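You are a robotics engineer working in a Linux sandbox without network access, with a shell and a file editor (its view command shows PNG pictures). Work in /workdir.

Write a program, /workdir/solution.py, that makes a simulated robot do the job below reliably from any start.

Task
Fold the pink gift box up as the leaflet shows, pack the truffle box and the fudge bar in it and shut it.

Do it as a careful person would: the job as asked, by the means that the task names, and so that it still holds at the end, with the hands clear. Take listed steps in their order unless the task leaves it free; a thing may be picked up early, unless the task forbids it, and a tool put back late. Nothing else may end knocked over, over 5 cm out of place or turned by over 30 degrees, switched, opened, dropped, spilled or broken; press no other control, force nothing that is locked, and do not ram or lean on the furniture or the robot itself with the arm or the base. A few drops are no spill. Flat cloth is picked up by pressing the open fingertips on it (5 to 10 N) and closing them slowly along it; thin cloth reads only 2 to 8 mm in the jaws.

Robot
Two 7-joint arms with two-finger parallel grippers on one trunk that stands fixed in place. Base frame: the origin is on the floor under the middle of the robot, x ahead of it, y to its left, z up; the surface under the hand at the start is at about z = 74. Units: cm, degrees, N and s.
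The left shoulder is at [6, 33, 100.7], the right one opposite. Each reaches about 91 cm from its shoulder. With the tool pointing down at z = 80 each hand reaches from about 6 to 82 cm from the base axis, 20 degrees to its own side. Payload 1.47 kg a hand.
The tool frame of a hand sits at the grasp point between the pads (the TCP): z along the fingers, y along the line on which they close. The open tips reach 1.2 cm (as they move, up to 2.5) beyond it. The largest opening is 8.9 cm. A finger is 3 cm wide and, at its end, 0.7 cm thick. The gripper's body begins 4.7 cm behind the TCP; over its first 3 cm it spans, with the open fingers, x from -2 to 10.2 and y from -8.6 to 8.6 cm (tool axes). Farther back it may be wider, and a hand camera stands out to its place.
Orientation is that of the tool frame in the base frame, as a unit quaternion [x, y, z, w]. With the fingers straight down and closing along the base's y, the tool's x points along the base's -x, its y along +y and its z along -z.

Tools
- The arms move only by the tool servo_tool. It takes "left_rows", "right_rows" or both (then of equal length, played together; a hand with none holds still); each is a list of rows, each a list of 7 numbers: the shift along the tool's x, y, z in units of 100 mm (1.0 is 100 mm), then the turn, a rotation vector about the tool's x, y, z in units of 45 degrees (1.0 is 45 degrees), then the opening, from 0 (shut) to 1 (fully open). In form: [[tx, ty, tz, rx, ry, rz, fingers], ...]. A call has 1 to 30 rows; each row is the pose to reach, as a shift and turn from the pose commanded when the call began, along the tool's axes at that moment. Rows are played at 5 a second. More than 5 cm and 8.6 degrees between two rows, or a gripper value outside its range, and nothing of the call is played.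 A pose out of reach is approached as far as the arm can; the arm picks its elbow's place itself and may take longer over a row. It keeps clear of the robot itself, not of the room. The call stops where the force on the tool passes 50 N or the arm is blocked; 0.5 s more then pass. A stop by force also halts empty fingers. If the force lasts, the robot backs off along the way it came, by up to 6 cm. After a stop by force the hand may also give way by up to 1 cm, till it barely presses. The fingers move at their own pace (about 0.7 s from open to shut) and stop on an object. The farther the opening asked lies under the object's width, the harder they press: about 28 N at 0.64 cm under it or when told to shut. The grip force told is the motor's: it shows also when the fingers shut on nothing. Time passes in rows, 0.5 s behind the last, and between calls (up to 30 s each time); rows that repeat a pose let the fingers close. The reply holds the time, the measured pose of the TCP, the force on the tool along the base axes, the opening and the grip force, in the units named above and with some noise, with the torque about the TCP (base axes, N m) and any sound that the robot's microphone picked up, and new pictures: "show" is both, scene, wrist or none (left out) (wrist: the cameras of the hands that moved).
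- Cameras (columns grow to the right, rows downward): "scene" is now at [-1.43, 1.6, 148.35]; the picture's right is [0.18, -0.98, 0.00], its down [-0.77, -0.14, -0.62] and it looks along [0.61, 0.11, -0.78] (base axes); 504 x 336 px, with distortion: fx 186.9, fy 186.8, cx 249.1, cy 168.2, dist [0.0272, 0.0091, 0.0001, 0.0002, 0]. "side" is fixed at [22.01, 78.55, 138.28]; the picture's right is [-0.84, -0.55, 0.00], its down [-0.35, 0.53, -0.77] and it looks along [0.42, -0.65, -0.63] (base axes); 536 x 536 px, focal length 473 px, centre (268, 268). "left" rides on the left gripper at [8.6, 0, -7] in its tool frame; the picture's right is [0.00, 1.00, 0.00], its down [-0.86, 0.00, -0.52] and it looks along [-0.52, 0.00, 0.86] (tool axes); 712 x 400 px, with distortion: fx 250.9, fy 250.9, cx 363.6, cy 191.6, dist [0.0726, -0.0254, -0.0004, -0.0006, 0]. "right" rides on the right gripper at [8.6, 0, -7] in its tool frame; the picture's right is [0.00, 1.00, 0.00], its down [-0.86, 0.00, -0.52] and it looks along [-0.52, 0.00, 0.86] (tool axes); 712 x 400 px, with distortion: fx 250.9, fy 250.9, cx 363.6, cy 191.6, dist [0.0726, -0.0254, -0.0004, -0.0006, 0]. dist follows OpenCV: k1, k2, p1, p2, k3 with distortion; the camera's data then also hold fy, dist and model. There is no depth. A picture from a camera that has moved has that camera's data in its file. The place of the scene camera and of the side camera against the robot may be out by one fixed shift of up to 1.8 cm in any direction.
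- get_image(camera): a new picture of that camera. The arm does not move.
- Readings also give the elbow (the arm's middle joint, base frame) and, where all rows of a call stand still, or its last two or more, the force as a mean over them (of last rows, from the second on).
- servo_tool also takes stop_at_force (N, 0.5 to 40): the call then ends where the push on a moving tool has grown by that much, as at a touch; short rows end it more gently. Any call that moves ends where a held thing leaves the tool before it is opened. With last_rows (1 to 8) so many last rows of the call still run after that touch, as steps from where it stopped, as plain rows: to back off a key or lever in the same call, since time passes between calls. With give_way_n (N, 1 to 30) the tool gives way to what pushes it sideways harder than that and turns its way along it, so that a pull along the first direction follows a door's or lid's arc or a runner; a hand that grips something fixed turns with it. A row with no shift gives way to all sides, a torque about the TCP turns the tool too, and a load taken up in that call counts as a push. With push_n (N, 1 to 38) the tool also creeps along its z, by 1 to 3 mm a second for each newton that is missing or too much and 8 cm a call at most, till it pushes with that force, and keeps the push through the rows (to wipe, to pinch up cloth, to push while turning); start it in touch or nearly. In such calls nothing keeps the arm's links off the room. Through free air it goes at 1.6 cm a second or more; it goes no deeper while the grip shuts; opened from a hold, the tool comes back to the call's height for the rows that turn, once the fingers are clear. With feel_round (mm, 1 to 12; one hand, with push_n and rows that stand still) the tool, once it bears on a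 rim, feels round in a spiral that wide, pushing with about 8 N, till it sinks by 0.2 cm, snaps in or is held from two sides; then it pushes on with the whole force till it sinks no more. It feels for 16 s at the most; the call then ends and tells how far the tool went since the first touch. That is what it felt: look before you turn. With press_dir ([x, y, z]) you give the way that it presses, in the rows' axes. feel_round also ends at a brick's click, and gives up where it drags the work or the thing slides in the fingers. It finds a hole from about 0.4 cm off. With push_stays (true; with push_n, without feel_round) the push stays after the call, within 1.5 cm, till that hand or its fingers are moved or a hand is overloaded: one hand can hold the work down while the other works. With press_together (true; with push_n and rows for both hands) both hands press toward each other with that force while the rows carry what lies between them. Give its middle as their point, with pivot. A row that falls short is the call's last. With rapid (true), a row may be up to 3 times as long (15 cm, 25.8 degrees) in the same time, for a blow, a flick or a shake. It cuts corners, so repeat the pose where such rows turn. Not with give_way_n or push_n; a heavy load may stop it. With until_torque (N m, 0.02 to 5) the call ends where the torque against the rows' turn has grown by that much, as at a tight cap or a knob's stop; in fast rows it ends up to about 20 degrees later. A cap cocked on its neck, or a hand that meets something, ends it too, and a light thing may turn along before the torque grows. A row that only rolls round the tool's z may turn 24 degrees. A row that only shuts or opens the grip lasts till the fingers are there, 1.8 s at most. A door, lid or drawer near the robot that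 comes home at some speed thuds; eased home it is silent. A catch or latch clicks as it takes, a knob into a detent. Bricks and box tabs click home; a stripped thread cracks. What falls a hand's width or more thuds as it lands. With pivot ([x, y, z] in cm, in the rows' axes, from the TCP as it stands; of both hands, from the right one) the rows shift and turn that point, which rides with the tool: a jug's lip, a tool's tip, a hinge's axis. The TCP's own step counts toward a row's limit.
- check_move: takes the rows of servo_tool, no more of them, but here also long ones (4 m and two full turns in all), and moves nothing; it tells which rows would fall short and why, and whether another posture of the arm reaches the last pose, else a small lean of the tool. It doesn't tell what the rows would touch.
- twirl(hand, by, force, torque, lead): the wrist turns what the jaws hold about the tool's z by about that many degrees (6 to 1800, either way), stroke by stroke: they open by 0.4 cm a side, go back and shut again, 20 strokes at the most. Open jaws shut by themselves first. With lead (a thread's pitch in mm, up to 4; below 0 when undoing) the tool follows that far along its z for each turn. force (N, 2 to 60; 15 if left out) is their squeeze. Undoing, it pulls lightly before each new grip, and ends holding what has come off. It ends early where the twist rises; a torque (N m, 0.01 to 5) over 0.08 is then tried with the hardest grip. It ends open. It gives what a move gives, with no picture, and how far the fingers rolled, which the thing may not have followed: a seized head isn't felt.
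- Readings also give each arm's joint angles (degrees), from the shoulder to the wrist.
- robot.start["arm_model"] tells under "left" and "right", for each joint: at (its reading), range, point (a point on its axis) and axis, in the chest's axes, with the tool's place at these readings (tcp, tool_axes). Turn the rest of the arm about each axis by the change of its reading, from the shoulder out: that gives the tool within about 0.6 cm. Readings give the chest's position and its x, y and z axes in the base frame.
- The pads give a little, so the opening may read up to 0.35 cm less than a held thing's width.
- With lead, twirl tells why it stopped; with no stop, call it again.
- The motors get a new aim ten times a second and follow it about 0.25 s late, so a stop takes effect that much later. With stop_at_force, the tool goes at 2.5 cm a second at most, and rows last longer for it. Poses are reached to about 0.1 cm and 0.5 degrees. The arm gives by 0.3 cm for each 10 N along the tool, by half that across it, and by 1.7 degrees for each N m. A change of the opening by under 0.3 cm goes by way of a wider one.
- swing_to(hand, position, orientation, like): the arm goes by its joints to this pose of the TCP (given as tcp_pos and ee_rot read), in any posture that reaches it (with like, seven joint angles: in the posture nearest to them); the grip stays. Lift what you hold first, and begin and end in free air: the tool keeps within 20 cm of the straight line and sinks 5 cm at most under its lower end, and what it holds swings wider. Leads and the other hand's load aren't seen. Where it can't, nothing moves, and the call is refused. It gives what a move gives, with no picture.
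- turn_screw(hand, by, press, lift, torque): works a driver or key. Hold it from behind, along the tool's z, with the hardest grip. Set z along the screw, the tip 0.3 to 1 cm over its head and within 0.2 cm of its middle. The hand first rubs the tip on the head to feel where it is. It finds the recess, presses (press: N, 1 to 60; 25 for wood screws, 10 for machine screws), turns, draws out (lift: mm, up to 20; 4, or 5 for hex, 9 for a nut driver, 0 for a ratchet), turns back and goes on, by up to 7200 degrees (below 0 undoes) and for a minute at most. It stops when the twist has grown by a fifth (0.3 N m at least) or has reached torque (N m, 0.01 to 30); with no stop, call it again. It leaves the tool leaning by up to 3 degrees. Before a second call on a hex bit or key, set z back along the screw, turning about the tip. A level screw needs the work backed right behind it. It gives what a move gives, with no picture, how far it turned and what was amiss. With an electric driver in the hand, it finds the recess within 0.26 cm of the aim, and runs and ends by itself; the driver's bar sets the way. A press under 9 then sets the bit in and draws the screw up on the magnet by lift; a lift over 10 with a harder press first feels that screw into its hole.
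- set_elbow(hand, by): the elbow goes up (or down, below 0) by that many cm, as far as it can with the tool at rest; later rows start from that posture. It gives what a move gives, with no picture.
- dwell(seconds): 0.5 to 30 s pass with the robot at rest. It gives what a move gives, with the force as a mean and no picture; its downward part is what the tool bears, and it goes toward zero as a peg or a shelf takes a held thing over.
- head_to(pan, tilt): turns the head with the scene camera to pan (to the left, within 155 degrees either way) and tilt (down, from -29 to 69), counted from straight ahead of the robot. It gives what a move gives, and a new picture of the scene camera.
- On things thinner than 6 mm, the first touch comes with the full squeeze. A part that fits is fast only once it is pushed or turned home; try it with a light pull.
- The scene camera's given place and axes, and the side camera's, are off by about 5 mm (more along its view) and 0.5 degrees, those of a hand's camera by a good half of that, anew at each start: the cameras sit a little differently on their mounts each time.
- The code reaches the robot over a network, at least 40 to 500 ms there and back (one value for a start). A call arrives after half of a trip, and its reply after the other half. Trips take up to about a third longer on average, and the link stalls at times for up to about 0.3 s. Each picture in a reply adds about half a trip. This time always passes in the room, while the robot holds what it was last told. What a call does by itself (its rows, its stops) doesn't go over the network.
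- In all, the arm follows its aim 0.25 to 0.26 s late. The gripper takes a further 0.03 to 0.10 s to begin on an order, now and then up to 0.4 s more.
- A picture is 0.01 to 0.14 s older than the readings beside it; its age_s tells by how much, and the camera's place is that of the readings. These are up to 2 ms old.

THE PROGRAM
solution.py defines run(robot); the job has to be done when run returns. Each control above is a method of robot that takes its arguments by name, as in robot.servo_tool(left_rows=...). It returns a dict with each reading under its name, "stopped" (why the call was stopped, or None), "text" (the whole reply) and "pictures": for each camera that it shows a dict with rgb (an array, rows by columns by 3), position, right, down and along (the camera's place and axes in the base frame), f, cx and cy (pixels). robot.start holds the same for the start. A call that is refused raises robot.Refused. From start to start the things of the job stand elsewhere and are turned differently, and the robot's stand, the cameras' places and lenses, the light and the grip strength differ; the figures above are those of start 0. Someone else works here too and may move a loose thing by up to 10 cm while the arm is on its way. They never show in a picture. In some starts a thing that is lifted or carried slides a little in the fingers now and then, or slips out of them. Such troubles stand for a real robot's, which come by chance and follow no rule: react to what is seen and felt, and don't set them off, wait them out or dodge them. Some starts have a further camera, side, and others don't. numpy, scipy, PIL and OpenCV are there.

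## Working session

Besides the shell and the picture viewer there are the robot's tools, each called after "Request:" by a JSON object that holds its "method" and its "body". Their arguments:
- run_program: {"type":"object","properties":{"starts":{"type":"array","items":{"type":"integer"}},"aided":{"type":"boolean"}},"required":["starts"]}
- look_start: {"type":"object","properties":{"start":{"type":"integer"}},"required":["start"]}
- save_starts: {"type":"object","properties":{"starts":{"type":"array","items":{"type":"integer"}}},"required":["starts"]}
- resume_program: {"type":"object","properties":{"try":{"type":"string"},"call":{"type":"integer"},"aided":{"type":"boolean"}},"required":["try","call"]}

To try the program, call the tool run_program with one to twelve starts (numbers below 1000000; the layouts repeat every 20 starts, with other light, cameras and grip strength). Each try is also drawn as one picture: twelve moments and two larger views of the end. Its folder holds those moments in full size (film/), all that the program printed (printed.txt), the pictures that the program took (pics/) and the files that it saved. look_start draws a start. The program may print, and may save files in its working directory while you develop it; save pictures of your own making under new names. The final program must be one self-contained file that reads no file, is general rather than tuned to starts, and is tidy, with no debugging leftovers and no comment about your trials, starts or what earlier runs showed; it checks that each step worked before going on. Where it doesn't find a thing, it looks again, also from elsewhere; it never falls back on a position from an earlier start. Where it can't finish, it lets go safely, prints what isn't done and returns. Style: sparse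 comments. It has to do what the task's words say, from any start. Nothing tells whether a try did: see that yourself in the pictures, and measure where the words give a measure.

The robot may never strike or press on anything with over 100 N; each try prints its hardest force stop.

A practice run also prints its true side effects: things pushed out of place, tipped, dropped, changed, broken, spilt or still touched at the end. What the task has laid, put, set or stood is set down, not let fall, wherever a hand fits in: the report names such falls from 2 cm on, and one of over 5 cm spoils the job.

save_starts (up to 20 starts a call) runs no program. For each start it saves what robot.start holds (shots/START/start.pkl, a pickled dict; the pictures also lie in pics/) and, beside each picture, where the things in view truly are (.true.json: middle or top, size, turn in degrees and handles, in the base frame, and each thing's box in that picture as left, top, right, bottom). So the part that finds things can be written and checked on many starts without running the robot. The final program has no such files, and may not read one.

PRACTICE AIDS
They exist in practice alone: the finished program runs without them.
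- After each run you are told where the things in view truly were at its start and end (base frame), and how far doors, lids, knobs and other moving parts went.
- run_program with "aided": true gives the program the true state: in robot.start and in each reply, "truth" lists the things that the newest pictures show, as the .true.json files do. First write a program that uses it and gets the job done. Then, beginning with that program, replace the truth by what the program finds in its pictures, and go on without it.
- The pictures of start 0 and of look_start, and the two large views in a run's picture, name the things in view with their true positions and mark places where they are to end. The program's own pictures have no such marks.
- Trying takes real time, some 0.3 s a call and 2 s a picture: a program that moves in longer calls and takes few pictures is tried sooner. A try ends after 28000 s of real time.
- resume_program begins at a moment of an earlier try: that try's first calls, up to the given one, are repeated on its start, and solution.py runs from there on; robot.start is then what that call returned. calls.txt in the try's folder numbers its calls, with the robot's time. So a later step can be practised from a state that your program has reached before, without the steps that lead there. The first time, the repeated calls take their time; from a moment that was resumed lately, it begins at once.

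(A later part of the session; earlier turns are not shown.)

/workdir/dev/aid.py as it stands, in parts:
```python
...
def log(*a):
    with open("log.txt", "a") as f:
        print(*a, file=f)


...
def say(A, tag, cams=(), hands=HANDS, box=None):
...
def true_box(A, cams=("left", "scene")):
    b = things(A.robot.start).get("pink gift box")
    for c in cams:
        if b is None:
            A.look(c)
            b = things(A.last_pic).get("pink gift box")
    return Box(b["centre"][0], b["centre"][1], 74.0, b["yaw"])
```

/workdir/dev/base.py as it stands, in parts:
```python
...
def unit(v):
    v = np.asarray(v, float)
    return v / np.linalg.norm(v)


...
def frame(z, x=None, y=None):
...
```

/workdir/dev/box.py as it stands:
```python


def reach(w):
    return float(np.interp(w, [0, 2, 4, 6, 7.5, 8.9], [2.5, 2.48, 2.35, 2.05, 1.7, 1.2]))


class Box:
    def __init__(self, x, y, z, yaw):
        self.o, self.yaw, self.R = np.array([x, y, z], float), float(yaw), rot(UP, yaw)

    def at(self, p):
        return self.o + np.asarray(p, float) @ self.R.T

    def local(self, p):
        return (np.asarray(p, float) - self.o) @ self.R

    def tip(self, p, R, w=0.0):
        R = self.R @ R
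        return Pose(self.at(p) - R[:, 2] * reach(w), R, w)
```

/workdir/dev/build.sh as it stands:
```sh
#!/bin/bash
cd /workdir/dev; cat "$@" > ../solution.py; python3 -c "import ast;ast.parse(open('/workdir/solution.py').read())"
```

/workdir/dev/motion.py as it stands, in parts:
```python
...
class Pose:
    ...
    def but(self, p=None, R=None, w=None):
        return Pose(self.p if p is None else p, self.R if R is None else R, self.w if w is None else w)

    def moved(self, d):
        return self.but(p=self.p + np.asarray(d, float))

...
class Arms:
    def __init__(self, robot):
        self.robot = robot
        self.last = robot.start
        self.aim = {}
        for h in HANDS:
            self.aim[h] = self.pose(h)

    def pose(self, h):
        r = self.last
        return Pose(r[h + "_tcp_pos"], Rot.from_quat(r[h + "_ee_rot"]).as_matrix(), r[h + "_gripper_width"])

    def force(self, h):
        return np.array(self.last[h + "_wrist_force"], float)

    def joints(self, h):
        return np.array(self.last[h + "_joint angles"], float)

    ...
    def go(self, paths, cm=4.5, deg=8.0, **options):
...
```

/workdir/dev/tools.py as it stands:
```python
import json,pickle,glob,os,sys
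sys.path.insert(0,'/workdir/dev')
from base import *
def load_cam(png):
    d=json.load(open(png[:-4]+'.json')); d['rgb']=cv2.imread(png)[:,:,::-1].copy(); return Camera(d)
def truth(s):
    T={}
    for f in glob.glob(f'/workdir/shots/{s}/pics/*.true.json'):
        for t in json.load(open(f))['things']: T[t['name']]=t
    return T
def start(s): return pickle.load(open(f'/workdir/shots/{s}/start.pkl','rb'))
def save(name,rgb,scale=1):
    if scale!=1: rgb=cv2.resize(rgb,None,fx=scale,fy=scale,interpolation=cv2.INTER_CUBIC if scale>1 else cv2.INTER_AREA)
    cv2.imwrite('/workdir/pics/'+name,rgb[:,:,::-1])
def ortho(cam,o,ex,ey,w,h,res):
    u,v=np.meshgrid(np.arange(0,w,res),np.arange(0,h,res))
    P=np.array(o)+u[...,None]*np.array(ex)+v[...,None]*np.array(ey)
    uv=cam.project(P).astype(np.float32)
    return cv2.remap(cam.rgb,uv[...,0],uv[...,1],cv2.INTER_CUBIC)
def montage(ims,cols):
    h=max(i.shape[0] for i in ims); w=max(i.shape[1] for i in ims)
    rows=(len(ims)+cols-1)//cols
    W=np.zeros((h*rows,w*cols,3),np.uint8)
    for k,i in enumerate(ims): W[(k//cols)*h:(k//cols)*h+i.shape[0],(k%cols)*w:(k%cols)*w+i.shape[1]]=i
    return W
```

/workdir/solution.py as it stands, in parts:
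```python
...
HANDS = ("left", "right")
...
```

Request:
{"method": "run_program", "body": {"starts": [7], "aided": true}}

```text
start 7: the program ran to its end; ended at 86 s after 48 calls; force stops 1, the hardest at 50 N; side effects: gift is still touched; picture: runs/004_start7/film.png
truly, at the start (base frame, cm): pink gift box middle [48.2, 17.1, 74.1], turned -87.0 degrees; truffle box middle [61.8, -11.3, 76.1], turned 131.0 degrees; pink gift box inside top [48.6, 17.2, 74.3], turned -87.0 degrees; fudge bar middle [54.0, -19.0, 76.1], turned 138.0 degrees; pink gift box left front ear middle [37.7, 30.0, 74.1], turned to -0.0 degrees (shut 90.0, open 0.0); pink gift box left outer wall middle [47.4, 31.1, 74.1], turned to 0.0 degrees (shut 90.0, open 0.0); pink gift box right inner wall middle [49.5, -3.7, 74.1], turned to 0.0 degrees (shut 90.0, open 0.0); pink gift box left wall top middle [47.2, 34.6, 74.1], turned to 0.0 degrees (shut 90.0, open 0.0); marble slab middle [57.9, -15.2, 74.6], turned 135.0 degrees; pink gift box front wall middle [38.4, 16.6, 74.1], turned to 0.0 degrees (shut 90.0, open 0.0); pink gift box left inner wall middle [47.0, 38.0, 74.1], turned to 0.0 degrees (shut 90.0, open 0.0); pink gift box right wall top middle [49.3, -0.3, 74.1], turned to 0.0 degrees (shut 90.0, open 0.0); pink gift box left back ear middle [57.1, 31.2, 74.1], turned to 0.0 degrees (shut 90.0, open 0.0); pink gift box right front ear middle [39.4, 3.1, 74.1], turned to -0.0 degrees (shut 90.0, open 0.0); pink gift box right outer wall middle [49.0, 3.2, 74.1], turned to 0.0 degrees (shut 90.0, open 0.0); pink gift box back wall middle [58.0, 17.7, 74.1], turned to -0.0 degrees (shut 90.0, open 0.0)
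truly, at the end (base frame, cm): pink gift box middle [48.7, 17.4, 74.1], turned -87.0 degrees; truffle box middle [61.8, -11.3, 76.1], turned 131.0 degrees; pink gift box inside top [49.1, 17.4, 74.3], turned -87.0 degrees; fudge bar middle [54.0, -19.0, 76.1], turned 138.0 degrees; pink gift box right outer wall middle [49.4, 3.4, 74.1], turned to 0.0 degrees (shut 90.0, open 0.0); pink gift box front wall middle [38.9, 16.9, 74.2], turned to 1.1 degrees (shut 90.0, open 0.0); pink gift box back wall middle [58.5, 17.9, 74.1], turned to 0.0 degrees (shut 90.0, open 0.0); pink gift box right back ear middle [59.0, 4.4, 74.2], turned to 0.0 degrees (shut 90.0, open 0.0); pink gift box right wall top middle [49.6, -0.1, 74.1], turned to -0.0 degrees (shut 90.0, open 0.0); pink gift box left front ear middle [38.4, 30.4, 74.2], turned to -0.0 degrees (shut 90.0, open 0.0); pink gift box right front ear middle [39.7, 3.4, 74.2], turned to 0.0 degrees (shut 90.0, open 0.0); pink gift box right inner wall middle [49.8, -3.5, 74.1], turned to -0.0 degrees (shut 90.0, open 0.0); pink gift box left outer wall middle [48.0, 31.4, 74.1], turned to 0.0 degrees (shut 90.0, open 0.0); pink gift box lid middle [68.1, 18.4, 74.1], turned to -0.0 degrees (shut 90.0, open 0.0); pink gift box right lid wing middle [68.9, 6.3, 74.2], turned to 0.0 degrees (shut 90.0, open 0.0); pink gift box left wall top middle [47.8, 34.9, 74.1], turned to -0.0 degrees (shut 90.0, open 0.0)
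truly, parts that move: pink gift box left front ear turns from 90 (shut) to 0 (open) degrees: -0 at the start, -0 to -0 on the way, -0 at the end; pink gift box left outer wall turns from 90 (shut) to 0 (open) degrees: 0 at the start, 0 to 0.1 on the way, 0 at the end; pink gift box right inner wall turns from 90 (shut) to 0 (open) degrees: 0 at the start, 0 to 0 on the way, -0 at the end; pink gift box left wall top turns from 90 (shut) to 0 (open) degrees: 0 at the start, 0 to 0 on the way, -0 at the end; pink gift box front wall turns from 90 (shut) to 0 (open) degrees: 0 at the start, 0 to 2.3 on the way, 1.1 at the end; pink gift box left inner wall turns from 90 (shut) to 0 (open) degrees: 0 at the start, 0 to 0 on the way, 0 at the end; pink gift box right wall top turns from 90 (shut) to 0 (open) degrees: 0 at the start, 0 to 0 on the way, -0 at the end; pink gift box left back ear turns from 90 (shut) to 0 (open) degrees: 0 at the start, 0 to 0 on the way, 0 at the end
```

```bash
cd /workdir/runs; cut -c1-260 $(ls -d */ | tail -1)log.txt
```

```text
table |  l tip[-5.0, -15.01, -0.06] f[-0.3, 0.1, -0.2] e[0.0, 0.0, 0.0] a0.0 r tip[5.06, 1.01, 1.08] f[0.4, 0.1, 0.1] e[0.05, 0.0, 0.08] a0.2 |  stopped in row 9 (left hand): the force on the tool changed 
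stopped in row 9 (left hand): the force on the tool changed by as much as was asked; the commanded pose now lies on the row's line, as far along as the tool got
t: 9.7
left_tcp_pos: [32.9, 21.29, 76.56]
left_ee_rot: [-0.026, 1.0, -0.001, 0.0]
left_wrist_force: [0.5, -0.3, 0.3]
left_mean force: [-0.1, -0.01, 0.0]
left_moment: [0.02, 0.04, 0.0]
left_gripper_width: 0.0
left_finger_force: 22.3
left_joint angles: [36.6, -6.1, -14.2, 164.8, -3.9, 21.2, -150.9]
left_elbow: [8.02, 32.76, 130.38]
right_tcp_pos: [49.84, 11.25, 76.53]
right_ee_rot: [-0.027, 0.974, 0.223, -0.002]
right_wrist_force: [-8.0, -8.1, 28.4]
right_mean force: [-6.19, -5.96, 21.72]
right_still pressing with: 28
right_moment: [0.05, 0.28, 0.09]
right_gripper_width: 0.0
right_finger_force: 22.2
right_joint angles: [37.2, 37.7, 5.4, 104.6, 39.5, 26.5, -176.1]
right_elbow: [23.25, -19.24, 120.74]
right joints allow a turn about the tool's z of: [360.0, -60.0]
chest position: [-0.05, -0.01, 100.7]
chest axes: [[1.0, 0.0, 0.0006], [0.0, 1.0, 0.0003], [-0.0006, -0.0003, 1.0]]
head pan, tilt: [6.5, 53.7]
hold |  l tip[-4.98, -15.06, 0.06] f[0.3, 0.5, 0.3] e[0.02, -0.06, 0.04] a0.1 r tip[4.84, 1.35, 0.28] f[7.7, -8.4, 28.4] e[-0.13, 0.33, -0.74] a0.9 |  box[48.4, 17.3, 74.1] y-87.0 t0 
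edge |  l tip[-5.01, -14.17, 0.03] f[1.1, -0.2, 0.1] e[0.0, 0.0, 0.0] a0.0 r tip[4.79, 1.41, 0.28] f[7.1, -7.2, 27.7] e[-0.18, 0.38, -0.74] a1.0 |  box[48.5, 17.4, 74.1] y-87.0 t0 stopped in row 23 (left hand): the force on the tool changed
arc 0 |  l tip[-5.07, -14.11, -0.03] f[0.2, -3.0, 0.0] e[-0.07, -0.18, -0.05] a0.4 r tip[4.78, 1.44, 0.28] f[6.6, -5.9, 27.2] e[-0.19, 0.41, -0.74] a1.1 |  box[48.5, 17.4, 74.1] y-87.0 t0 
arc 3 |  l tip[-5.04, -14.08, 0.27] f[-0.3, -2.6, 0.7] e[-0.03, -0.16, -0.08] a0.4 r tip[4.77, 1.45, 0.28] f[6.5, -5.9, 26.6] e[-0.19, 0.43, -0.74] a1.1 | F=2 box[48.6, 17.4, 74.1] y-87.0 t0 
arc 6 |  l tip[-5.08, -13.95, 0.27] f[0.2, 0.5, 0.2] e[0.0, 0.0, 0.0] a0.0 r tip[4.79, 1.54, 0.37] f[0.1, -0.9, 3.8] e[-0.17, 0.51, -0.65] a1.1 | F=1 box[48.7, 17.4, 74.1] y-87.0 t0 stopped in row 2 (right hand): the force on the tool passed 
arc 10 |  l tip[-4.94, -13.81, 1.11] f[0.1, 0.2, 0.4] e[0.06, 0.01, -0.0] a0.2 r tip[4.68, 1.55, 0.43] f[1.1, -1.5, 3.3] e[-0.28, 0.52, -0.59] a1.2 | F=1 box[48.7, 17.4, 74.1] y-87.0 t0 
arc 15 |  l tip[-4.95, -13.73, 1.61] f[0.1, -0.0, -0.1] e[0.05, -0.04, -0.04] a0.2 r tip[4.68, 1.55, 0.43] f[0.7, -1.7, 3.8] e[-0.28, 0.52, -0.59] a1.2 | F=1 box[48.7, 17.4, 74.1] y-87.0 t0 
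arc 20 |  l tip[-5.09, -13.56, 2.06] f[0.2, -0.5, 0.1] e[-0.09, -0.03, -0.11] a0.2 r tip[4.68, 1.55, 0.43] f[0.7, -1.8, 3.9] e[-0.28, 0.52, -0.59] a1.2 | F=1 box[48.7, 17.4, 74.1] y-87.0 t0 
arc 30 |  l tip[-4.99, -13.12, 3.14] f[0.0, 0.4, 0.5] e[0.02, -0.05, -0.03] a0.2 r tip[4.68, 1.55, 0.43] f[1.4, -1.7, 4.0] e[-0.28, 0.52, -0.59] a1.2 | F=1 box[48.7, 17.4, 74.1] y-87.0 t0 
arc 40 |  l tip[-4.99, -12.52, 4.03] f[0.2, 0.7, -0.4] e[0.02, -0.08, -0.04] a0.2 r tip[4.68, 1.55, 0.43] f[0.7, -0.3, 3.9] e[-0.28, 0.52, -0.59] a1.2 | F=1 box[48.7, 17.4, 74.1] y-87.0 t0 
push -12.0 |  l tip[-5.02, -12.0, 3.81] f[-0.4, -0.3, 0.4] e[-0.02, -0.0, 0.01] a0.2 | F=1 box[48.7, 17.4, 74.1] y-87.0 t0 
push -10.5 |  l tip[-5.0, -10.5, 3.76] f[-0.5, 0.0, 0.2] e[0.0, -0.0, -0.04] a0.2 | F=1 box[48.7, 17.4, 74.1] y-87.0 t0 
push -8.3 |  l tip[-4.97, -8.32, 3.77] f[-0.3, -0.4, 0.7] e[0.04, -0.02, -0.03] a0.2 | F=1 box[48.7, 17.4, 74.1] y-87.0 t0 
push -15.0 |  l tip[-5.02, -15.11, 3.77] f[0.6, -0.5, -0.2] e[-0.02, -0.12, -0.03] a0.2 | F=1 box[48.7, 17.4, 74.1] y-87.0 t0 
push -7.0 |  l tip[-5.02, -7.06, 3.71] f[0.4, 0.1, 0.4] e[-0.02, -0.07, -0.09] a0.2 | F=1 box[48.7, 17.4, 74.1] y-87.0 t0 
push -15.0 |  l tip[-4.94, -15.06, 3.86] f[-0.2, 0.5, -0.1] e[0.06, -0.06, 0.06] a0.2 | F=1 box[48.7, 17.4, 74.1] y-87.0 t0 
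push -6.0 |  l tip[-4.97, -6.0, 3.76] f[0.1, -0.8, 0.0] e[0.04, -0.01, -0.04] a0.2 | F=1 box[48.7, 17.4, 74.1] y-87.0 t0 
push -15.0 |  l tip[-5.08, -15.11, 3.8] f[1.0, 0.0, -0.4] e[-0.08, -0.11, 0.0] a0.2 | F=1 box[48.7, 17.4, 74.1] y-87.0 t0 
push -5.0 |  l tip[-4.95, -5.03, 3.71] f[-0.4, -0.1, 0.2] e[0.06, -0.04, -0.09] a0.2 | F=1 box[48.7, 17.4, 74.1] y-87.0 t0 
push -15.0 |  l tip[-5.02, -15.07, 3.76] f[0.7, -0.2, 1.5] e[-0.02, -0.08, -0.04] a0.2 | F=1 box[48.7, 17.4, 74.1] y-87.0 t0 
later |  l tip[-5.02, -15.06, 3.76] f[-0.3, 0.2, -0.5] e[-0.02, -0.07, -0.04] a0.2 r tip[4.7, 1.58, 0.41] f[-0.0, -0.8, 3.1] e[-0.26, 0.55, -0.61] a1.2 | F=1 box[48.7, 17.4, 74.1] y-87.0 t0 
```

```bash
cd /workdir/dev; ls ../runs/004_start7/film ../runs/004_start7/pics | tr '\n' ' '; python3 - <<'E'
from tools import *
d='/workdir/runs/004_start7/'
fs=sorted(glob.glob(d+'pics/*_side.png'))
a=cv2.imread(fs[1])[:,:,::-1]
b=cv2.imread(sorted(glob.glob(d+'film/*.png'))[3])[:,:,::-1]
print(b.shape)
c=cv2.imread(sorted(glob.glob(d+'pics/*_left.png'))[3])[:,:,::-1]
save('a.png',np.hstack([a,cv2.resize(b,None,fx=536/b.shape[0],fy=536/b.shape[0]),cv2.resize(c,None,fx=1.34,fy=1.34)]))
E
```

```text
../runs/004_start7/film: 00_0s.png 01_6s.png 02_15s.png 03_21s.png 04_27s.png 05_35s.png 06_44s.png 07_50s.png 08_60s.png 09_65s.png 10_86s.png 11_86s.png  ../runs/004_start7/pics: 000_left.json 000_left.png 000_right.json 000_right.png 000_scene.json 000_scene.png 000_side.json 000_side.png 007_right.json 007_right.png 010_left.json 010_left.png 012_left.json 012_left.png 014_left.json 014_left.png 016_left.json 016_left.png 018_left.json 018_left.png 021_left.json 021_left.png 023_left.json 023_left.png 025_left.json 025_left.png 027_left.json 027_left.png 028_side.json 028_side.png 031_left.json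 031_left.png 033_left.json 033_left.png 035_left.json 035_left.png 038_left.json 038_left.png 040_left.json 040_left.png 043_left.json 043_left.png 045_left.json 045_left.png 048_left.json 048_left.png 051_left.json 051_left.png 054_left.json 054_left.png 057_left.json 057_left.png 058_side.json 058_side.png (400, 640, 3)
```

View /workdir/pics/a.png

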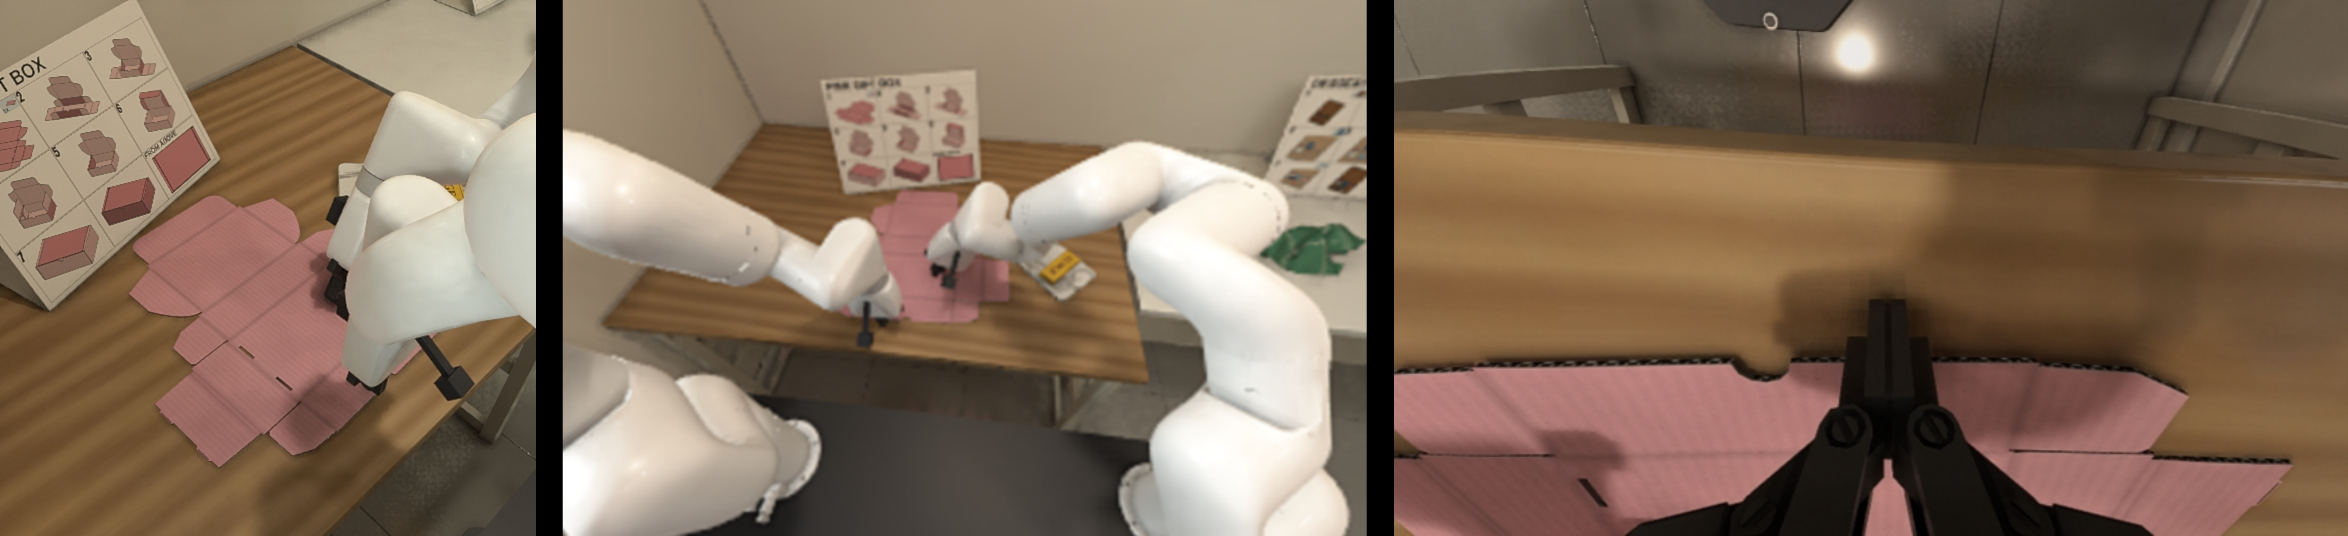

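```bash
cd /workdir/dev && cat > kin.py <<'E'


class Chain:
    def __init__(self, start, hand):
        m = start["arm_model"][hand]
        o, C = np.array(start["chest position"], float), np.array(start["chest axes"], float).T
        self.q0 = np.radians(m["at"])
        self.lo, self.hi = np.radians(m["range"]).T
        self.points = o + np.array(m["point"]) @ C.T
        self.axes = np.array([unit(a) for a in m["axis"]]) @ C.T
        self.tcp = o + C @ np.array(m["tcp"])
        self.tool = Rot.from_matrix(C @ np.array(m["tool_axes"]).T).as_matrix()
        self.shoulder = self.points[0]

    def forward(self, q):
        turns = Rot.from_rotvec(self.axes * (q - self.q0)[:, None]).as_matrix()
        R, t = np.eye(3), np.zeros(3)
        points, axes = np.empty((7, 3)), np.empty((7, 3))
        for i in range(7):
            points[i], axes[i] = R @ self.points[i] + t, R @ self.axes[i]
            R = R @ turns[i]
            t = points[i] - R @ self.points[i]
        p = R @ self.tcp + t
        return p, R @ self.tool, np.vstack([np.cross(axes, p - points).T, axes.T]), points
E
cat > e3.py <<'E'


def run(robot):
    import pickle
    A = Arms(robot)
    data = []
    def rec(h, tag):
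        r = A.last
        data.append(dict(h=h, tag=tag, q=A.joints(h), aim=A.aim[h].__dict__, pose=A.pose(h).__dict__, f=r.get(h + "_mean force"), m=r[h + "_moment"]))
        log(h, tag, np.round(A.pose(h).p - A.aim[h].p, 2), r.get(h + "_mean force"), r[h + "_moment"], r["stopped"], A.joints(h))
    W = Box(0, 0, 74, 0)
    for h, x, y, z, cam in (("right", 50, -10, [0, 0, -1], [-1, 0, 0]), ("right", 62, -5, [0, .42, -.9], [-1, 0, 0]), ("right", 35, -10, [.4, 0, -.9], [0, 1, 0]),
                            ("left", 40, 58, [0, 0, -1], [0, -1, 0]), ("left", 62, 55, [0, -.42, -.9], [-1, 0, 0])):
        R = frame(z, x=cam)
        A.go({h: A.aim[h].but(p=[*A.aim[h].p[:2], 100])})
        A.go({h: W.tip([x, y, 15], R)})
        A.go({h: W.tip([x, y, 1.2], R)})
        A.go({h: W.tip([x, y, -1], R)}, cm=0.1, stop_at_force=3)
        p0 = A.aim[h]
        A.go({h: [p0.moved([0, 0, .3])] * 3})
        rec(h, "free")
        for d in ([0, 0, -.15], [0, 0, -.3], [-.1, 0, -.3], [-.1, -.1, -.3], [0, 0, -.45]):
            A.go({h: [p0.moved(d)] * 5})
            rec(h, str(d))
        o = "left" if h == "right" else "right"
        A.go({o: [A.aim[o].moved([0, 0, 1])] * 5})
        rec(h, "other")
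        A.go({o: [A.aim[o].moved([0, 0, -1])] * 5})
        rec(h, "other")
        A.last = robot.dwell(seconds=5)
        rec(h, "dwell")
        A.go({h: [p0.moved([0, 0, .3])] * 3})
        rec(h, "free")
    pickle.dump(data, open("data.pkl", "wb"))
E
./build.sh base.py motion.py kin.py box.py aid.py e3.py
```

```text
(no output)
```

Request:
{"method": "run_program", "body": {"starts": [12]}}

```text
start 12: the program ran to its end; ended at 179 s after 74 calls; force stops 0; side effects: none; picture: runs/005_start12/film.png
truly, at the start (base frame, cm): pink gift box middle [43.0, 17.3, 74.1], turned 8.0 degrees; truffle box middle [41.6, -28.4, 76.1], turned 84.0 degrees; pink gift box inside top [42.9, 17.7, 74.3], turned 8.0 degrees; fudge bar middle [30.6, -27.8, 76.1], turned 90.0 degrees; marble slab middle [36.1, -28.1, 74.6], turned 87.0 degrees; pink gift box front wall middle [44.3, 7.6, 74.1], turned to 0.0 degrees (shut 90.0, open 0.0); pink gift box back wall middle [41.6, 27.1, 74.1], turned to -0.0 degrees (shut 90.0, open 0.0); pink gift box right outer wall middle [56.8, 19.2, 74.1], turned to 0.0 degrees (shut 90.0, open 0.0); pink gift box left outer wall middle [29.1, 15.4, 74.1], turned to 0.0 degrees (shut 90.0, open 0.0); pink gift box right front ear middle [57.6, 9.6, 74.1], turned to -0.0 degrees (shut 90.0, open 0.0); pink gift box left front ear middle [30.9, 5.9, 74.1], turned to -0.0 degrees (shut 90.0, open 0.0); pink gift box right back ear middle [55.0, 28.8, 74.1], turned to 0.0 degrees (shut 90.0, open 0.0); pink gift box left back ear middle [28.3, 25.1, 74.1], turned to 0.0 degrees (shut 90.0, open 0.0); pink gift box right wall top middle [60.3, 19.7, 74.1], turned to 0.0 degrees (shut 90.0, open 0.0); pink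 gift box left wall top middle [25.6, 14.9, 74.1], turned to 0.0 degrees (shut 90.0, open 0.0); pink gift box lid middle [40.3, 36.6, 74.1], turned to 0.0 degrees (shut 90.0, open 0.0)
truly, at the end (base frame, cm): pink gift box middle [43.0, 17.3, 74.1], turned 8.0 degrees; truffle box middle [41.6, -28.4, 76.1], turned 84.0 degrees; pink gift box inside top [42.9, 17.7, 74.3], turned 8.0 degrees; fudge bar middle [30.6, -27.8, 76.1], turned 90.0 degrees; pink gift box left front ear middle [30.9, 5.9, 74.1], turned to -0.0 degrees (shut 90.0, open 0.0); marble slab middle [36.1, -28.1, 74.6], turned 87.0 degrees; pink gift box right lid wing middle [52.2, 38.4, 74.1], turned to 0.0 degrees (shut 90.0, open 0.0); pink gift box front wall middle [44.3, 7.6, 74.1], turned to 0.0 degrees (shut 90.0, open 0.0); pink gift box tuck flap middle [39.0, 45.8, 74.1], turned to -0.0 degrees (shut 90.0, open 0.0); pink gift box left outer wall middle [29.1, 15.4, 74.1], turned to 0.0 degrees (shut 90.0, open 0.0); pink gift box left wall top middle [25.6, 14.9, 74.1], turned to 0.0 degrees (shut 90.0, open 0.0); pink gift box left inner wall middle [22.2, 14.5, 74.1], turned to 0.0 degrees (shut 90.0, open 0.0); pink gift box right back ear middle [55.0, 28.8, 74.1], turned to 0.0 degrees (shut 90.0, open 0.0); pink gift box lid middle [40.3, 36.6, 74.1], turned to 0.0 degrees (shut 90.0, open 0.0); pink gift box right front ear middle [57.6, 9.6, 74.1], turned to -0.0 degrees (shut 90.0, open 0.0); pink gift box back wall middle [41.6, 27.1, 74.1], turned to -0.0 degrees (shut 90.0, open 0.0)
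truly, parts that move: pink gift box front wall turns from 90 (shut) to 0 (open) degrees: 0 at the start, 0 to 0 on the way, 0 at the end; pink gift box back wall turns from 90 (shut) to 0 (open) degrees: -0 at the start, -0 to -0 on the way, -0 at the end; pink gift box right outer wall turns from 90 (shut) to 0 (open) degrees: 0 at the start, 0 to 0 on the way, 0 at the end; pink gift box left outer wall turns from 90 (shut) to 0 (open) degrees: 0 at the start, 0 to 0 on the way, 0 at the end; pink gift box right front ear turns from 90 (shut) to 0 (open) degrees: -0 at the start, -0 to -0 on the way, -0 at the end; pink gift box left front ear turns from 90 (shut) to 0 (open) degrees: -0 at the start, -0 to -0 on the way, -0 at the end; pink gift box right back ear turns from 90 (shut) to 0 (open) degrees: 0 at the start, 0 to 0 on the way, 0 at the end; pink gift box left back ear turns from 90 (shut) to 0 (open) degrees: 0 at the start, 0 to 0 on the way, 0 at the end
```

```bash
cd /workdir/runs; cut -c1-130 $(ls -d */ | tail -1)log.txt
```

```text
right free [-0.03 -0.12  0.02] [-0.11, -0.11, -0.21] [-0.03, -0.01, 0.0] None [  58.9   27.3  -31.6  121.9   23.9   36.7 -169.4]
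right [0, 0, -0.15] [-0.02 -0.06  0.15] [-1.58, -0.97, 4.21] [-0.07, 0.05, 0.03] None [  58.5   27.8  -31.1  121.9   24.3   36.3 -
right [0, 0, -0.3] [-0.02 -0.06  0.3 ] [-3.03, -1.67, 6.96] [-0.06, 0.05, 0.05] None [  58.5   27.8  -31.1  121.8   24.2   36.3 -1
right [-0.1, 0, -0.3] [ 0.08 -0.06  0.3 ] [-1.36, -1.62, 5.92] [-0.04, 0.05, 0.01] None [  58.5   27.8  -31.1  121.9   24.2   36.2
right [-0.1, -0.1, -0.3] [0.08 0.03 0.3 ] [-0.6, -0.43, 5.67] [-0.04, 0.06, 0.02] None [  58.4   27.7  -31.   122.    24.3   36.1 
right [0, 0, -0.45] [-0.01 -0.06  0.45] [-3.81, -1.96, 9.19] [-0.02, 0.09, -0.01] None [  58.4   27.8  -31.   121.8   24.2   36.3 
right other [-0.01 -0.06  0.45] [-4.04, -2.26, 9.05] [-0.05, 0.06, -0.01] None [  58.4   27.8  -31.   121.8   24.2   36.3 -169.5]
right other [-0.01 -0.06  0.45] [-4.09, -2.16, 8.94] [-0.05, 0.09, 0.01] None [  58.4   27.8  -31.   121.8   24.2   36.3 -169.5]
right dwell [-0.01 -0.06  0.45] [-3.96, -2.25, 9.17] [-0.03, 0.06, -0.01] None [  58.4   27.8  -31.   121.8   24.2   36.3 -169.5]
right free [-0.02 -0.08 -0.02] [0.03, 0.12, -0.02] [0.02, -0.02, 0.0] None [  58.5   27.4  -31.2  121.9   23.7   36.6 -169.2]
right free [ 0.01 -0.09  0.01] [-0.01, 0.16, 0.13] [-0.01, 0.01, 0.03] None [ -11.9   47.2   36.9   99.9   -3.7   33.  -163.4]
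right [0, 0, -0.15] [ 0.04 -0.08  0.16] [-1.49, -0.8, 3.17] [0.0, 0.05, 0.03] None [ -11.8   47.6   36.8   99.7   -3.9   32.8 -163
right [0, 0, -0.3] [ 0.04 -0.07  0.31] [-2.79, -1.06, 5.41] [-0.03, 0.06, -0.02] None [ -11.8   47.6   36.8   99.7   -3.9   32.8 -
right [-0.1, 0, -0.3] [ 0.14 -0.07  0.31] [-0.98, -1.13, 4.63] [0.0, 0.09, 0.01] None [ -11.9   47.6   36.8   99.8   -3.9   32.6 -
right [-0.1, -0.1, -0.3] [0.14 0.03 0.31] [-0.92, -0.87, 4.79] [-0.03, 0.09, -0.01] None [ -11.9   47.6   36.8   99.8   -3.9   32.
right [0, 0, -0.45] [ 0.1  -0.03  0.46] [-4.07, -2.97, 8.7] [-0.02, 0.12, 0.05] None [ -11.7   47.7   36.8   99.5   -4.    32.9 -1
right other [ 0.1  -0.03  0.46] [-4.17, -2.98, 8.57] [-0.01, 0.15, 0.04] None [ -11.7   47.8   36.8   99.5   -4.    32.9 -163.4]
right other [ 0.1  -0.03  0.46] [-4.0, -2.78, 8.7] [-0.02, 0.15, 0.03] None [ -11.7   47.8   36.8   99.5   -4.    32.9 -163.4]
right dwell [ 0.1  -0.03  0.46] [-4.1, -2.8, 8.76] [-0.03, 0.13, 0.03] None [ -11.7   47.8   36.8   99.5   -4.    32.9 -163.4]
right free [ 0.01 -0.03 -0.02] [0.02, -0.01, -0.25] [0.01, 0.02, -0.01] None [ -11.9   47.2   37.    99.9   -3.9   33.  -163.2]
right free [ 0.02  0.01 -0.09] [0.14, 0.3, 0.25] [-0.01, -0.01, -0.01] None [-50.6 -26.7 116.  158.   64.4   1.7 -84.3]
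right [0, 0, -0.15] [0.02 0.   0.13] [-2.46, -0.73, 8.81] [-0.01, -0.02, -0.01] None [-52.5 -26.3 118.  157.8  64.9   0.8 -84.9]
right [0, 0, -0.3] [0.02 0.   0.27] [-4.72, -1.85, 15.87] [-0.08, 0.01, 0.01] None [-52.7 -26.3 118.2 157.8  65.    0.6 -84.9]
right [-0.1, 0, -0.3] [0.11 0.   0.26] [-3.63, -2.07, 19.45] [-0.11, -0.02, 0.04] None [-52.9 -26.2 118.7 157.9  65.2   0.2 -85. ]
right [-0.1, -0.1, -0.3] [0.11 0.1  0.27] [-2.09, 0.09, 13.81] [-0.08, 0.0, -0.01] None [-5.300e+01 -2.610e+01  1.187e+02  1.579e+
 -8.510e+01]
right [0, 0, -0.45] [0.02 0.   0.41] [-7.9, -3.02, 26.47] [-0.12, 0.1, -0.01] None [-53.1 -26.1 118.7 157.8  65.1   0.2 -85. ]
right other [0.02 0.   0.41] [-8.11, -2.82, 26.53] [-0.17, 0.05, -0.02] None [-53.1 -26.1 118.7 157.8  65.1   0.2 -85. ]
right other [0.02 0.   0.41] [-7.53, -2.69, 26.76] [-0.18, 0.04, -0.01] None [-53.1 -26.1 118.7 157.8  65.1   0.2 -85. ]
right dwell [0.02 0.01 0.41] [-7.75, -2.68, 26.4] [-0.1, 0.01, 0.01] None [-53.1 -26.1 118.8 157.8  65.2   0.2 -85. ]
right free [ 0.03 -0.01 -0.12] [-0.18, 0.05, -0.03] [0.0, -0.03, 0.03] None [-50.9 -26.6 116.2 158.   64.2   1.6 -84.2]
left free [-0.01 -0.01 -0.02] [0.07, -0.2, 0.06] [0.02, -0.03, 0.0] None [   0.2   16.1  -35.   138.6   19.    29.4 -140.3]
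left [0, 0, -0.15] [0.   0.02 0.15] [-0.02, -0.04, 1.87] [0.02, 0.0, -0.01] None [-1.000e-01  1.670e+01 -3.460e+01  1.386e+02  1.9
 -1.408e+02]
left [0, 0, -0.3] [0.   0.02 0.3 ] [-1.82, -1.27, 8.2] [-0.07, 0.04, -0.02] None [  -0.2   16.7  -34.5  138.5   19.7   29.  -140.9
left [-0.1, 0, -0.3] [0.11 0.02 0.3 ] [-1.81, -1.44, 8.2] [-0.02, 0.07, 0.02] None [  -0.2   16.7  -34.5  138.5   19.7   29.  -140
left [-0.1, -0.1, -0.3] [0.1  0.12 0.3 ] [-1.93, 0.81, 7.64] [-0.03, 0.05, 0.01] None [  -0.2   16.7  -34.5  138.6   19.6   28.9 -
left [0, 0, -0.45] [0.01 0.02 0.45] [-3.66, -2.46, 13.21] [-0.05, 0.08, 0.05] None [  -0.3   16.8  -34.4  138.5   19.7   29.  -140
left other [0.01 0.02 0.45] [-3.68, -2.67, 13.24] [-0.04, 0.1, 0.01] None [  -0.3   16.8  -34.4  138.5   19.7   29.  -140.9]
left other [0.01 0.02 0.45] [-3.68, -2.47, 13.16] [-0.04, 0.1, -0.02] None [  -0.3   16.8  -34.4  138.5   19.7   29.  -140.9]
left dwell [0.01 0.02 0.45] [-3.63, -2.67, 13.29] [-0.02, 0.11, 0.01] None [  -0.3   16.8  -34.4  138.5   19.7   29.  -140.9]
left free [-0.02  0.01 -0.04] [-0.17, -0.28, 0.1] [0.0, -0.01, 0.02] None [   0.    16.1  -34.8  138.7   18.9   29.3 -140.2]
left free [-0.02 -0.03 -0.18] [0.25, 0.06, -0.23] [-0.03, 0.04, 0.02] None [ -69.6  109.2  112.9   73.9  -89.9  105.1 -175. ]
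left [0, 0, -0.15] [-0.03 -0.02  0.12] [0.59, 0.9, 4.11] [0.01, -0.09, 0.02] None [ -70.4  108.4  111.1   74.4  -88.5  103.6 -175.
left [0, 0, -0.3] [-0.03 -0.02  0.26] [-2.23, 0.5, 5.39] [-0.03, -0.05, 0.0] None [ -70.3  108.3  111.    74.3  -88.5  103.6 -175.
left [-0.1, 0, -0.3] [ 0.07 -0.02  0.26] [0.5, 1.37, 6.19] [-0.02, -0.05, 0.05] None [ -70.5  108.4  111.    74.5  -88.5  103.5 -1
left [-0.1, -0.1, -0.3] [0.07 0.08 0.26] [-1.14, 0.4, 4.94] [-0.04, -0.06, 0.03] None [ -70.4  108.4  111.    74.4  -88.4  103.5 -
left [0, 0, -0.45] [-0.02 -0.02  0.41] [-2.87, 1.53, 8.36] [-0.04, -0.03, 0.01] None [ -70.4  108.3  110.9   74.3  -88.4  103.5 -1
left other [-0.02 -0.02  0.41] [-2.23, 0.89, 8.01] [0.0, -0.06, 0.03] None [ -70.3  108.3  110.9   74.3  -88.3  103.5 -175.3]
left other [-0.02 -0.02  0.41] [-2.64, 1.26, 8.65] [-0.01, -0.02, 0.02] None [ -70.4  108.3  110.9   74.3  -88.3  103.5 -175.2]
left dwell [-0.02 -0.02  0.41] [-2.61, 0.47, 7.71] [-0.04, -0.01, -0.03] None [ -70.4  108.3  110.9   74.3  -88.4  103.5 -175.3]
left free [ 0.01 -0.04 -0.07] [-0.06, 0.09, -0.1] [-0.05, 0.02, 0.0] None [ -70.1  107.8  110.8   74.   -87.9  103.7 -174.9]
```

```bash
cd /workdir/dev
python3 - <<'E'
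from tools import *
exec(open('kin.py').read())
from scipy.optimize import nnls
D=pickle.load(open('/workdir/runs/005_start12/data.pkl','rb'))
st=start(12); ch={h:Chain(st,h) for h in HANDS}
rows=[];rhs=[]
for i,d in enumerate(D):
    p,R,J,_=ch[d['h']].forward(np.radians(d['q']))
    if d['tag']=='free': print('fk err',np.round(p-d['pose']['p'],2)); continue
    if d['tag'] in('other','dwell'): continue
    W=np.r_[d['f'],np.array(d['m'])*100]
    tau=J.T@W
    rows.append(J[:3]*tau); rhs.append(d['pose']['p']-d['aim']['p'])
A=np.vstack(rows); b=np.hstack(rhs)
c,_=nnls(A,b); print(c, 1/np.maximum(c,1e-9)/100, np.std(A@c-b), np.std(b))
print(np.round(np.c_[(A@c).reshape(-1,3),b.reshape(-1,3)],2)[4::5])
E
```

```text
fk err [0.04 0.07 0.06]
fk err [ 0.01 -0.02 -0.05]
fk err [ 0.01  0.01 -0.04]
fk err [-0.01  0.03  0.03]
fk err [ 0.02 -0.01 -0.01]
fk err [ 0.03 -0.01 -0.  ]
fk err [0.04 0.05 0.06]
fk err [-0.02  0.01  0.02]
fk err [-0.04  0.08  0.  ]
fk err [-0.04 -0.06 -0.07]
[1.22806597e-05 2.45843632e-05 0.00000000e+00 0.00000000e+00
 1.68674574e-04 5.18035324e-05 3.51605724e+00] [8.14288505e+02 4.06762620e+02 1.00000000e+07 1.00000000e+07
 5.92857582e+01 1.93037029e+02 2.84409477e-03] 0.08153753632291398 0.1458614258656335
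[[ 0.05  0.14  0.29 -0.01 -0.06  0.45]
 [ 0.17 -0.06  0.4   0.1  -0.03  0.46]
 [ 0.18  0.1   0.23  0.02  0.    0.41]
 [ 0.19 -0.    0.29  0.01  0.02  0.45]
 [ 0.01  0.05  0.45 -0.02 -0.02  0.41]]
```

```bash
cd /workdir/dev; python3 - <<'E'
from tools import *
exec(open('kin.py').read())
from scipy.optimize import least_squares
D=pickle.load(open('/workdir/runs/005_start12/data.pkl','rb'))
st=start(12); ch={h:Chain(st,h) for h in HANDS}
S=[]
for i,d in enumerate(D):
    if d['tag'] in('other','dwell','free'): continue
    p,R,J,_=ch[d['h']].forward(np.radians(d['q']))
    r=R[:,2]*2.5
    Jt=J[:3]+np.cross(J[3:].T,r).T
    e=d['pose']['p']+d['pose']['R'][:,2]*2.5-d['aim']['p']-d['aim']['R'][:,2]*2.5
    S.append((Jt,np.array(d['f']),e,i//10))
def res(x):
    c=np.exp(x[:7]); o=x[7:].reshape(5,3)
    return np.hstack([ (J*c)@J.T@f - (e-o[g]) for J,f,e,g in S]+[x[7:]*0.3,(x[:7]-np.log(2e-5))*0.003])
r=least_squares(res,np.r_[np.log(np.ones(7)*2e-5),np.zeros(15)])
c=np.exp(r.x[:7]); print(c,1/c/100,np.std(r.fun),np.round(r.x[7:],2))
for J,f,e,g in S[4::5]: print(np.round((J*c)@J.T*10,2).tolist(), np.round((J*c)@J.T@f,2), np.round(e,2))
E
```

```text
[2.90683550e-07 2.01080268e-05 7.57001363e-06 7.97106909e-06
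 9.46437214e-05 2.73092415e-05 2.00000701e-05] [34401.67152788   497.31383913  1321.00158506  1254.53686151
   105.65941245   366.17640923   499.99824802] 0.039215911049070934 [-0.07 -0.12  0.09 -0.04 -0.07  0.05 -0.1  -0.05  0.12 -0.11 -0.01  0.12
 -0.06 -0.01 -0.07]
[[0.44, 0.08, 0.3], [0.08, 0.45, 0.25], [0.3, 0.25, 0.47]] [0.1  0.11 0.27] [-0.01 -0.06  0.45]
[[0.55, -0.1, 0.43], [-0.1, 0.32, 0.09], [0.43, 0.09, 0.68]] [0.18 0.03 0.39] [ 0.1  -0.03  0.46]
[[0.27, -0.04, 0.16], [-0.04, 0.44, 0.08], [0.16, 0.08, 0.14]] [0.23 0.1  0.21] [0.03 0.01 0.42]
[[0.48, 0.1, 0.32], [0.1, 0.32, 0.13], [0.32, 0.13, 0.32]] [0.22 0.05 0.28] [0.01 0.02 0.45]
[[0.24, 0.1, 0.17], [0.1, 0.84, -0.1], [0.17, -0.1, 0.61]] [0.08 0.02 0.45] [-0.01 -0.02  0.41]
```

```bash
cd /workdir/dev && cat > hold.py <<'E'


JOINT_GIVE = np.array([3e-6, 2e-5, 8e-6, 8e-6, 5e-5, 3e-5, 5e-5])


def give(A, h):
    J = A.chain[h].forward(np.radians(A.joints(h)))[2][:3]
    return (J * JOINT_GIVE) @ J.T


def touch_down(A, h, depth=2.0, force=3.0):
    return not A.go({h: A.aim[h].moved([0, 0, -depth])}, cm=0.15, stop_at_force=force)


def press(A, h, force):
    want, felt = np.array([0, 0, force]), np.zeros(3)
    for _ in range(4):
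        A.go({h: [A.aim[h].moved(-0.85 * give(A, h) @ (want - felt))] * 5})
        felt = np.array(A.last.get(h + "_mean force", A.force(h)))
        if abs(felt[2] - force) < 0.2 * force and np.linalg.norm(felt[:2]) < 0.12 * force:
            break
    return felt
E
sed -i 's/^        self.aim = {}$/        self.chain = {h: Chain(robot.start, h) for h in HANDS} if "arm_model" in robot.start else None\n        self.aim = {}/' motion.py
cat > e2.py <<'E'


def run(robot):
    A = Arms(robot)
    B = true_box(A)
    RL = frame([0, 0, -1], x=[0, -1, 0])
    RH = frame([-0.5, 0, -0.87], x=[-1, 0, 0])
    A.go({"left": B.tip([-5, -15, 10], RL), "right": B.tip([3, 1, 10], RH)})
    A.go({"left": B.tip([-5, -15, 0.6], RL), "right": B.tip([3, 1, 1.8], RH)})
    touch_down(A, "left")
    z0 = B.local(A.pose("left").p)[2] - 2.5
    A.go({"left": B.tip([-5, -15, z0 + 0.06], RL)})
    touch_down(A, "right")
    log(press(A, "right", 20), A.joints("right"))
    say(A, "hold", ["right"], box=B)
    A.go({"left": B.tip([-5, -13.5, z0 + 0.06], RL)}, cm=0.05, stop_at_force=2.5)
    say(A, "edge", ["left"], box=B)
    v0 = B.local(A.pose("left").p)[1] + 0.25
    for a in (0, 3, 6, 10, 15, 20, 30, 40):
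        r = np.radians(a)
        A.go({"left": [B.tip([-5, v0 + 6.3 * (1 - np.cos(r)), z0 + 0.06 + 6.3 * np.sin(r)], RL)] * 5}, cm=0.3)
        say(A, "arc %d %s" % (a, A.last.get("left_mean force")), ["left"], box=B)
    for v in (-12, -10.5, -15, -8.3, -15, -7, -15, -6, -15, -5, -15):
        A.go({"left": [B.tip([-5, v, 3.8], RL)] * 8}, cm=0.5)
        say(A, "push %.1f %s" % (v, A.last.get("left_mean force")), ["left"], ["left"], box=B)
    A.last = robot.dwell(seconds=20)
    say(A, "later", ["left", "side"], box=B)
E
./build.sh base.py kin.py motion.py box.py hold.py aid.py e2.py
```

```text
(no output)
```

Request:
{"method": "run_program", "body": {"starts": [7], "aided": true}}

```text
start 7: the program ran to its end; ended at 107 s after 52 calls; force stops 0; side effects: gift is still touched; picture: runs/006_start7/film.png
truly, at the start (base frame, cm): pink gift box middle [48.2, 17.1, 74.1], turned -87.0 degrees; truffle box middle [61.8, -11.3, 76.1], turned 131.0 degrees; pink gift box inside top [48.6, 17.2, 74.3], turned -87.0 degrees; fudge bar middle [54.0, -19.0, 76.1], turned 138.0 degrees; pink gift box left front ear middle [37.7, 30.0, 74.1], turned to -0.0 degrees (shut 90.0, open 0.0); pink gift box left outer wall middle [47.4, 31.1, 74.1], turned to 0.0 degrees (shut 90.0, open 0.0); pink gift box right inner wall middle [49.5, -3.7, 74.1], turned to 0.0 degrees (shut 90.0, open 0.0); pink gift box left wall top middle [47.2, 34.6, 74.1], turned to 0.0 degrees (shut 90.0, open 0.0); marble slab middle [57.9, -15.2, 74.6], turned 135.0 degrees; pink gift box front wall middle [38.4, 16.6, 74.1], turned to 0.0 degrees (shut 90.0, open 0.0); pink gift box left inner wall middle [47.0, 38.0, 74.1], turned to 0.0 degrees (shut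 90.0, open 0.0); pink gift box right wall top middle [49.3, -0.3, 74.1], turned to 0.0 degrees (shut 90.0, open 0.0); pink gift box left back ear middle [57.1, 31.2, 74.1], turned to 0.0 degrees (shut 90.0, open 0.0); pink gift box right front ear middle [39.4, 3.1, 74.1], turned to -0.0 degrees (shut 90.0, open 0.0); pink gift box right outer wall middle [49.0, 3.2, 74.1], turned to 0.0 degrees (shut 90.0, open 0.0); pink gift box back wall middle [58.0, 17.7, 74.1], turned to -0.0 degrees (shut 90.0, open 0.0)
truly, at the end (base frame, cm): pink gift box middle [48.2, 17.1, 74.1], turned -87.0 degrees; truffle box middle [61.8, -11.3, 76.1], turned 131.0 degrees; pink gift box inside top [48.6, 17.2, 74.3], turned -87.0 degrees; fudge bar middle [54.0, -19.0, 76.1], turned 138.0 degrees; pink gift box front wall middle [38.4, 16.5, 74.2], turned to 0.0 degrees (shut 90.0, open 0.0); pink gift box right outer wall middle [49.0, 3.2, 74.1], turned to 0.0 degrees (shut 90.0, open 0.0); pink gift box back wall middle [58.0, 17.7, 74.1], turned to 0.0 degrees (shut 90.0, open 0.0); pink gift box left front ear middle [37.7, 30.0, 74.2], turned to 0.0 degrees (shut 90.0, open 0.0); pink gift box right back ear middle [58.7, 4.3, 74.1], turned to 0.0 degrees (shut 90.0, open 0.0); pink gift box right wall top middle [49.3, -0.3, 74.1], turned to -0.0 degrees (shut 90.0, open 0.0); pink gift box right front ear middle [39.4, 3.1, 74.2], turned to 0.0 degrees (shut 90.0, open 0.0); pink gift box right inner wall middle [49.5, -3.7, 74.1], turned to 0.0 degrees (shut 90.0, open 0.0); pink gift box left outer wall middle [47.4, 31.1, 74.2], turned to 0.0 degrees (shut 90.0, open 0.0); pink gift box lid middle [67.6, 18.3, 74.1], turned to -0.0 degrees (shut 90.0, open 0.0);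 pink gift box left back ear middle [57.1, 31.2, 74.1], turned to 0.0 degrees (shut 90.0, open 0.0); pink gift box right lid wing middle [68.5, 6.3, 74.1], turned to 0.0 degrees (shut 90.0, open 0.0)
truly, parts that move: pink gift box left front ear turns from 90 (shut) to 0 (open) degrees: -0 at the start, -0 to -0 on the way, 0 at the end; pink gift box left outer wall turns from 90 (shut) to 0 (open) degrees: 0 at the start, 0 to 0 on the way, 0 at the end; pink gift box right inner wall turns from 90 (shut) to 0 (open) degrees: 0 at the start, 0 to 0 on the way, 0 at the end; pink gift box left wall top turns from 90 (shut) to 0 (open) degrees: 0 at the start, 0 to 0 on the way, -0 at the end; pink gift box front wall turns from 90 (shut) to 0 (open) degrees: 0 at the start, 0 to 0 on the way, 0 at the end; pink gift box left inner wall turns from 90 (shut) to 0 (open) degrees: 0 at the start, 0 to 0 on the way, -0 at the end; pink gift box right wall top turns from 90 (shut) to 0 (open) degrees: 0 at the start, 0 to 0 on the way, -0 at the end; pink gift box left back ear turns from 90 (shut) to 0 (open) degrees: 0 at the start, 0 to 0 on the way, 0 at the end
```

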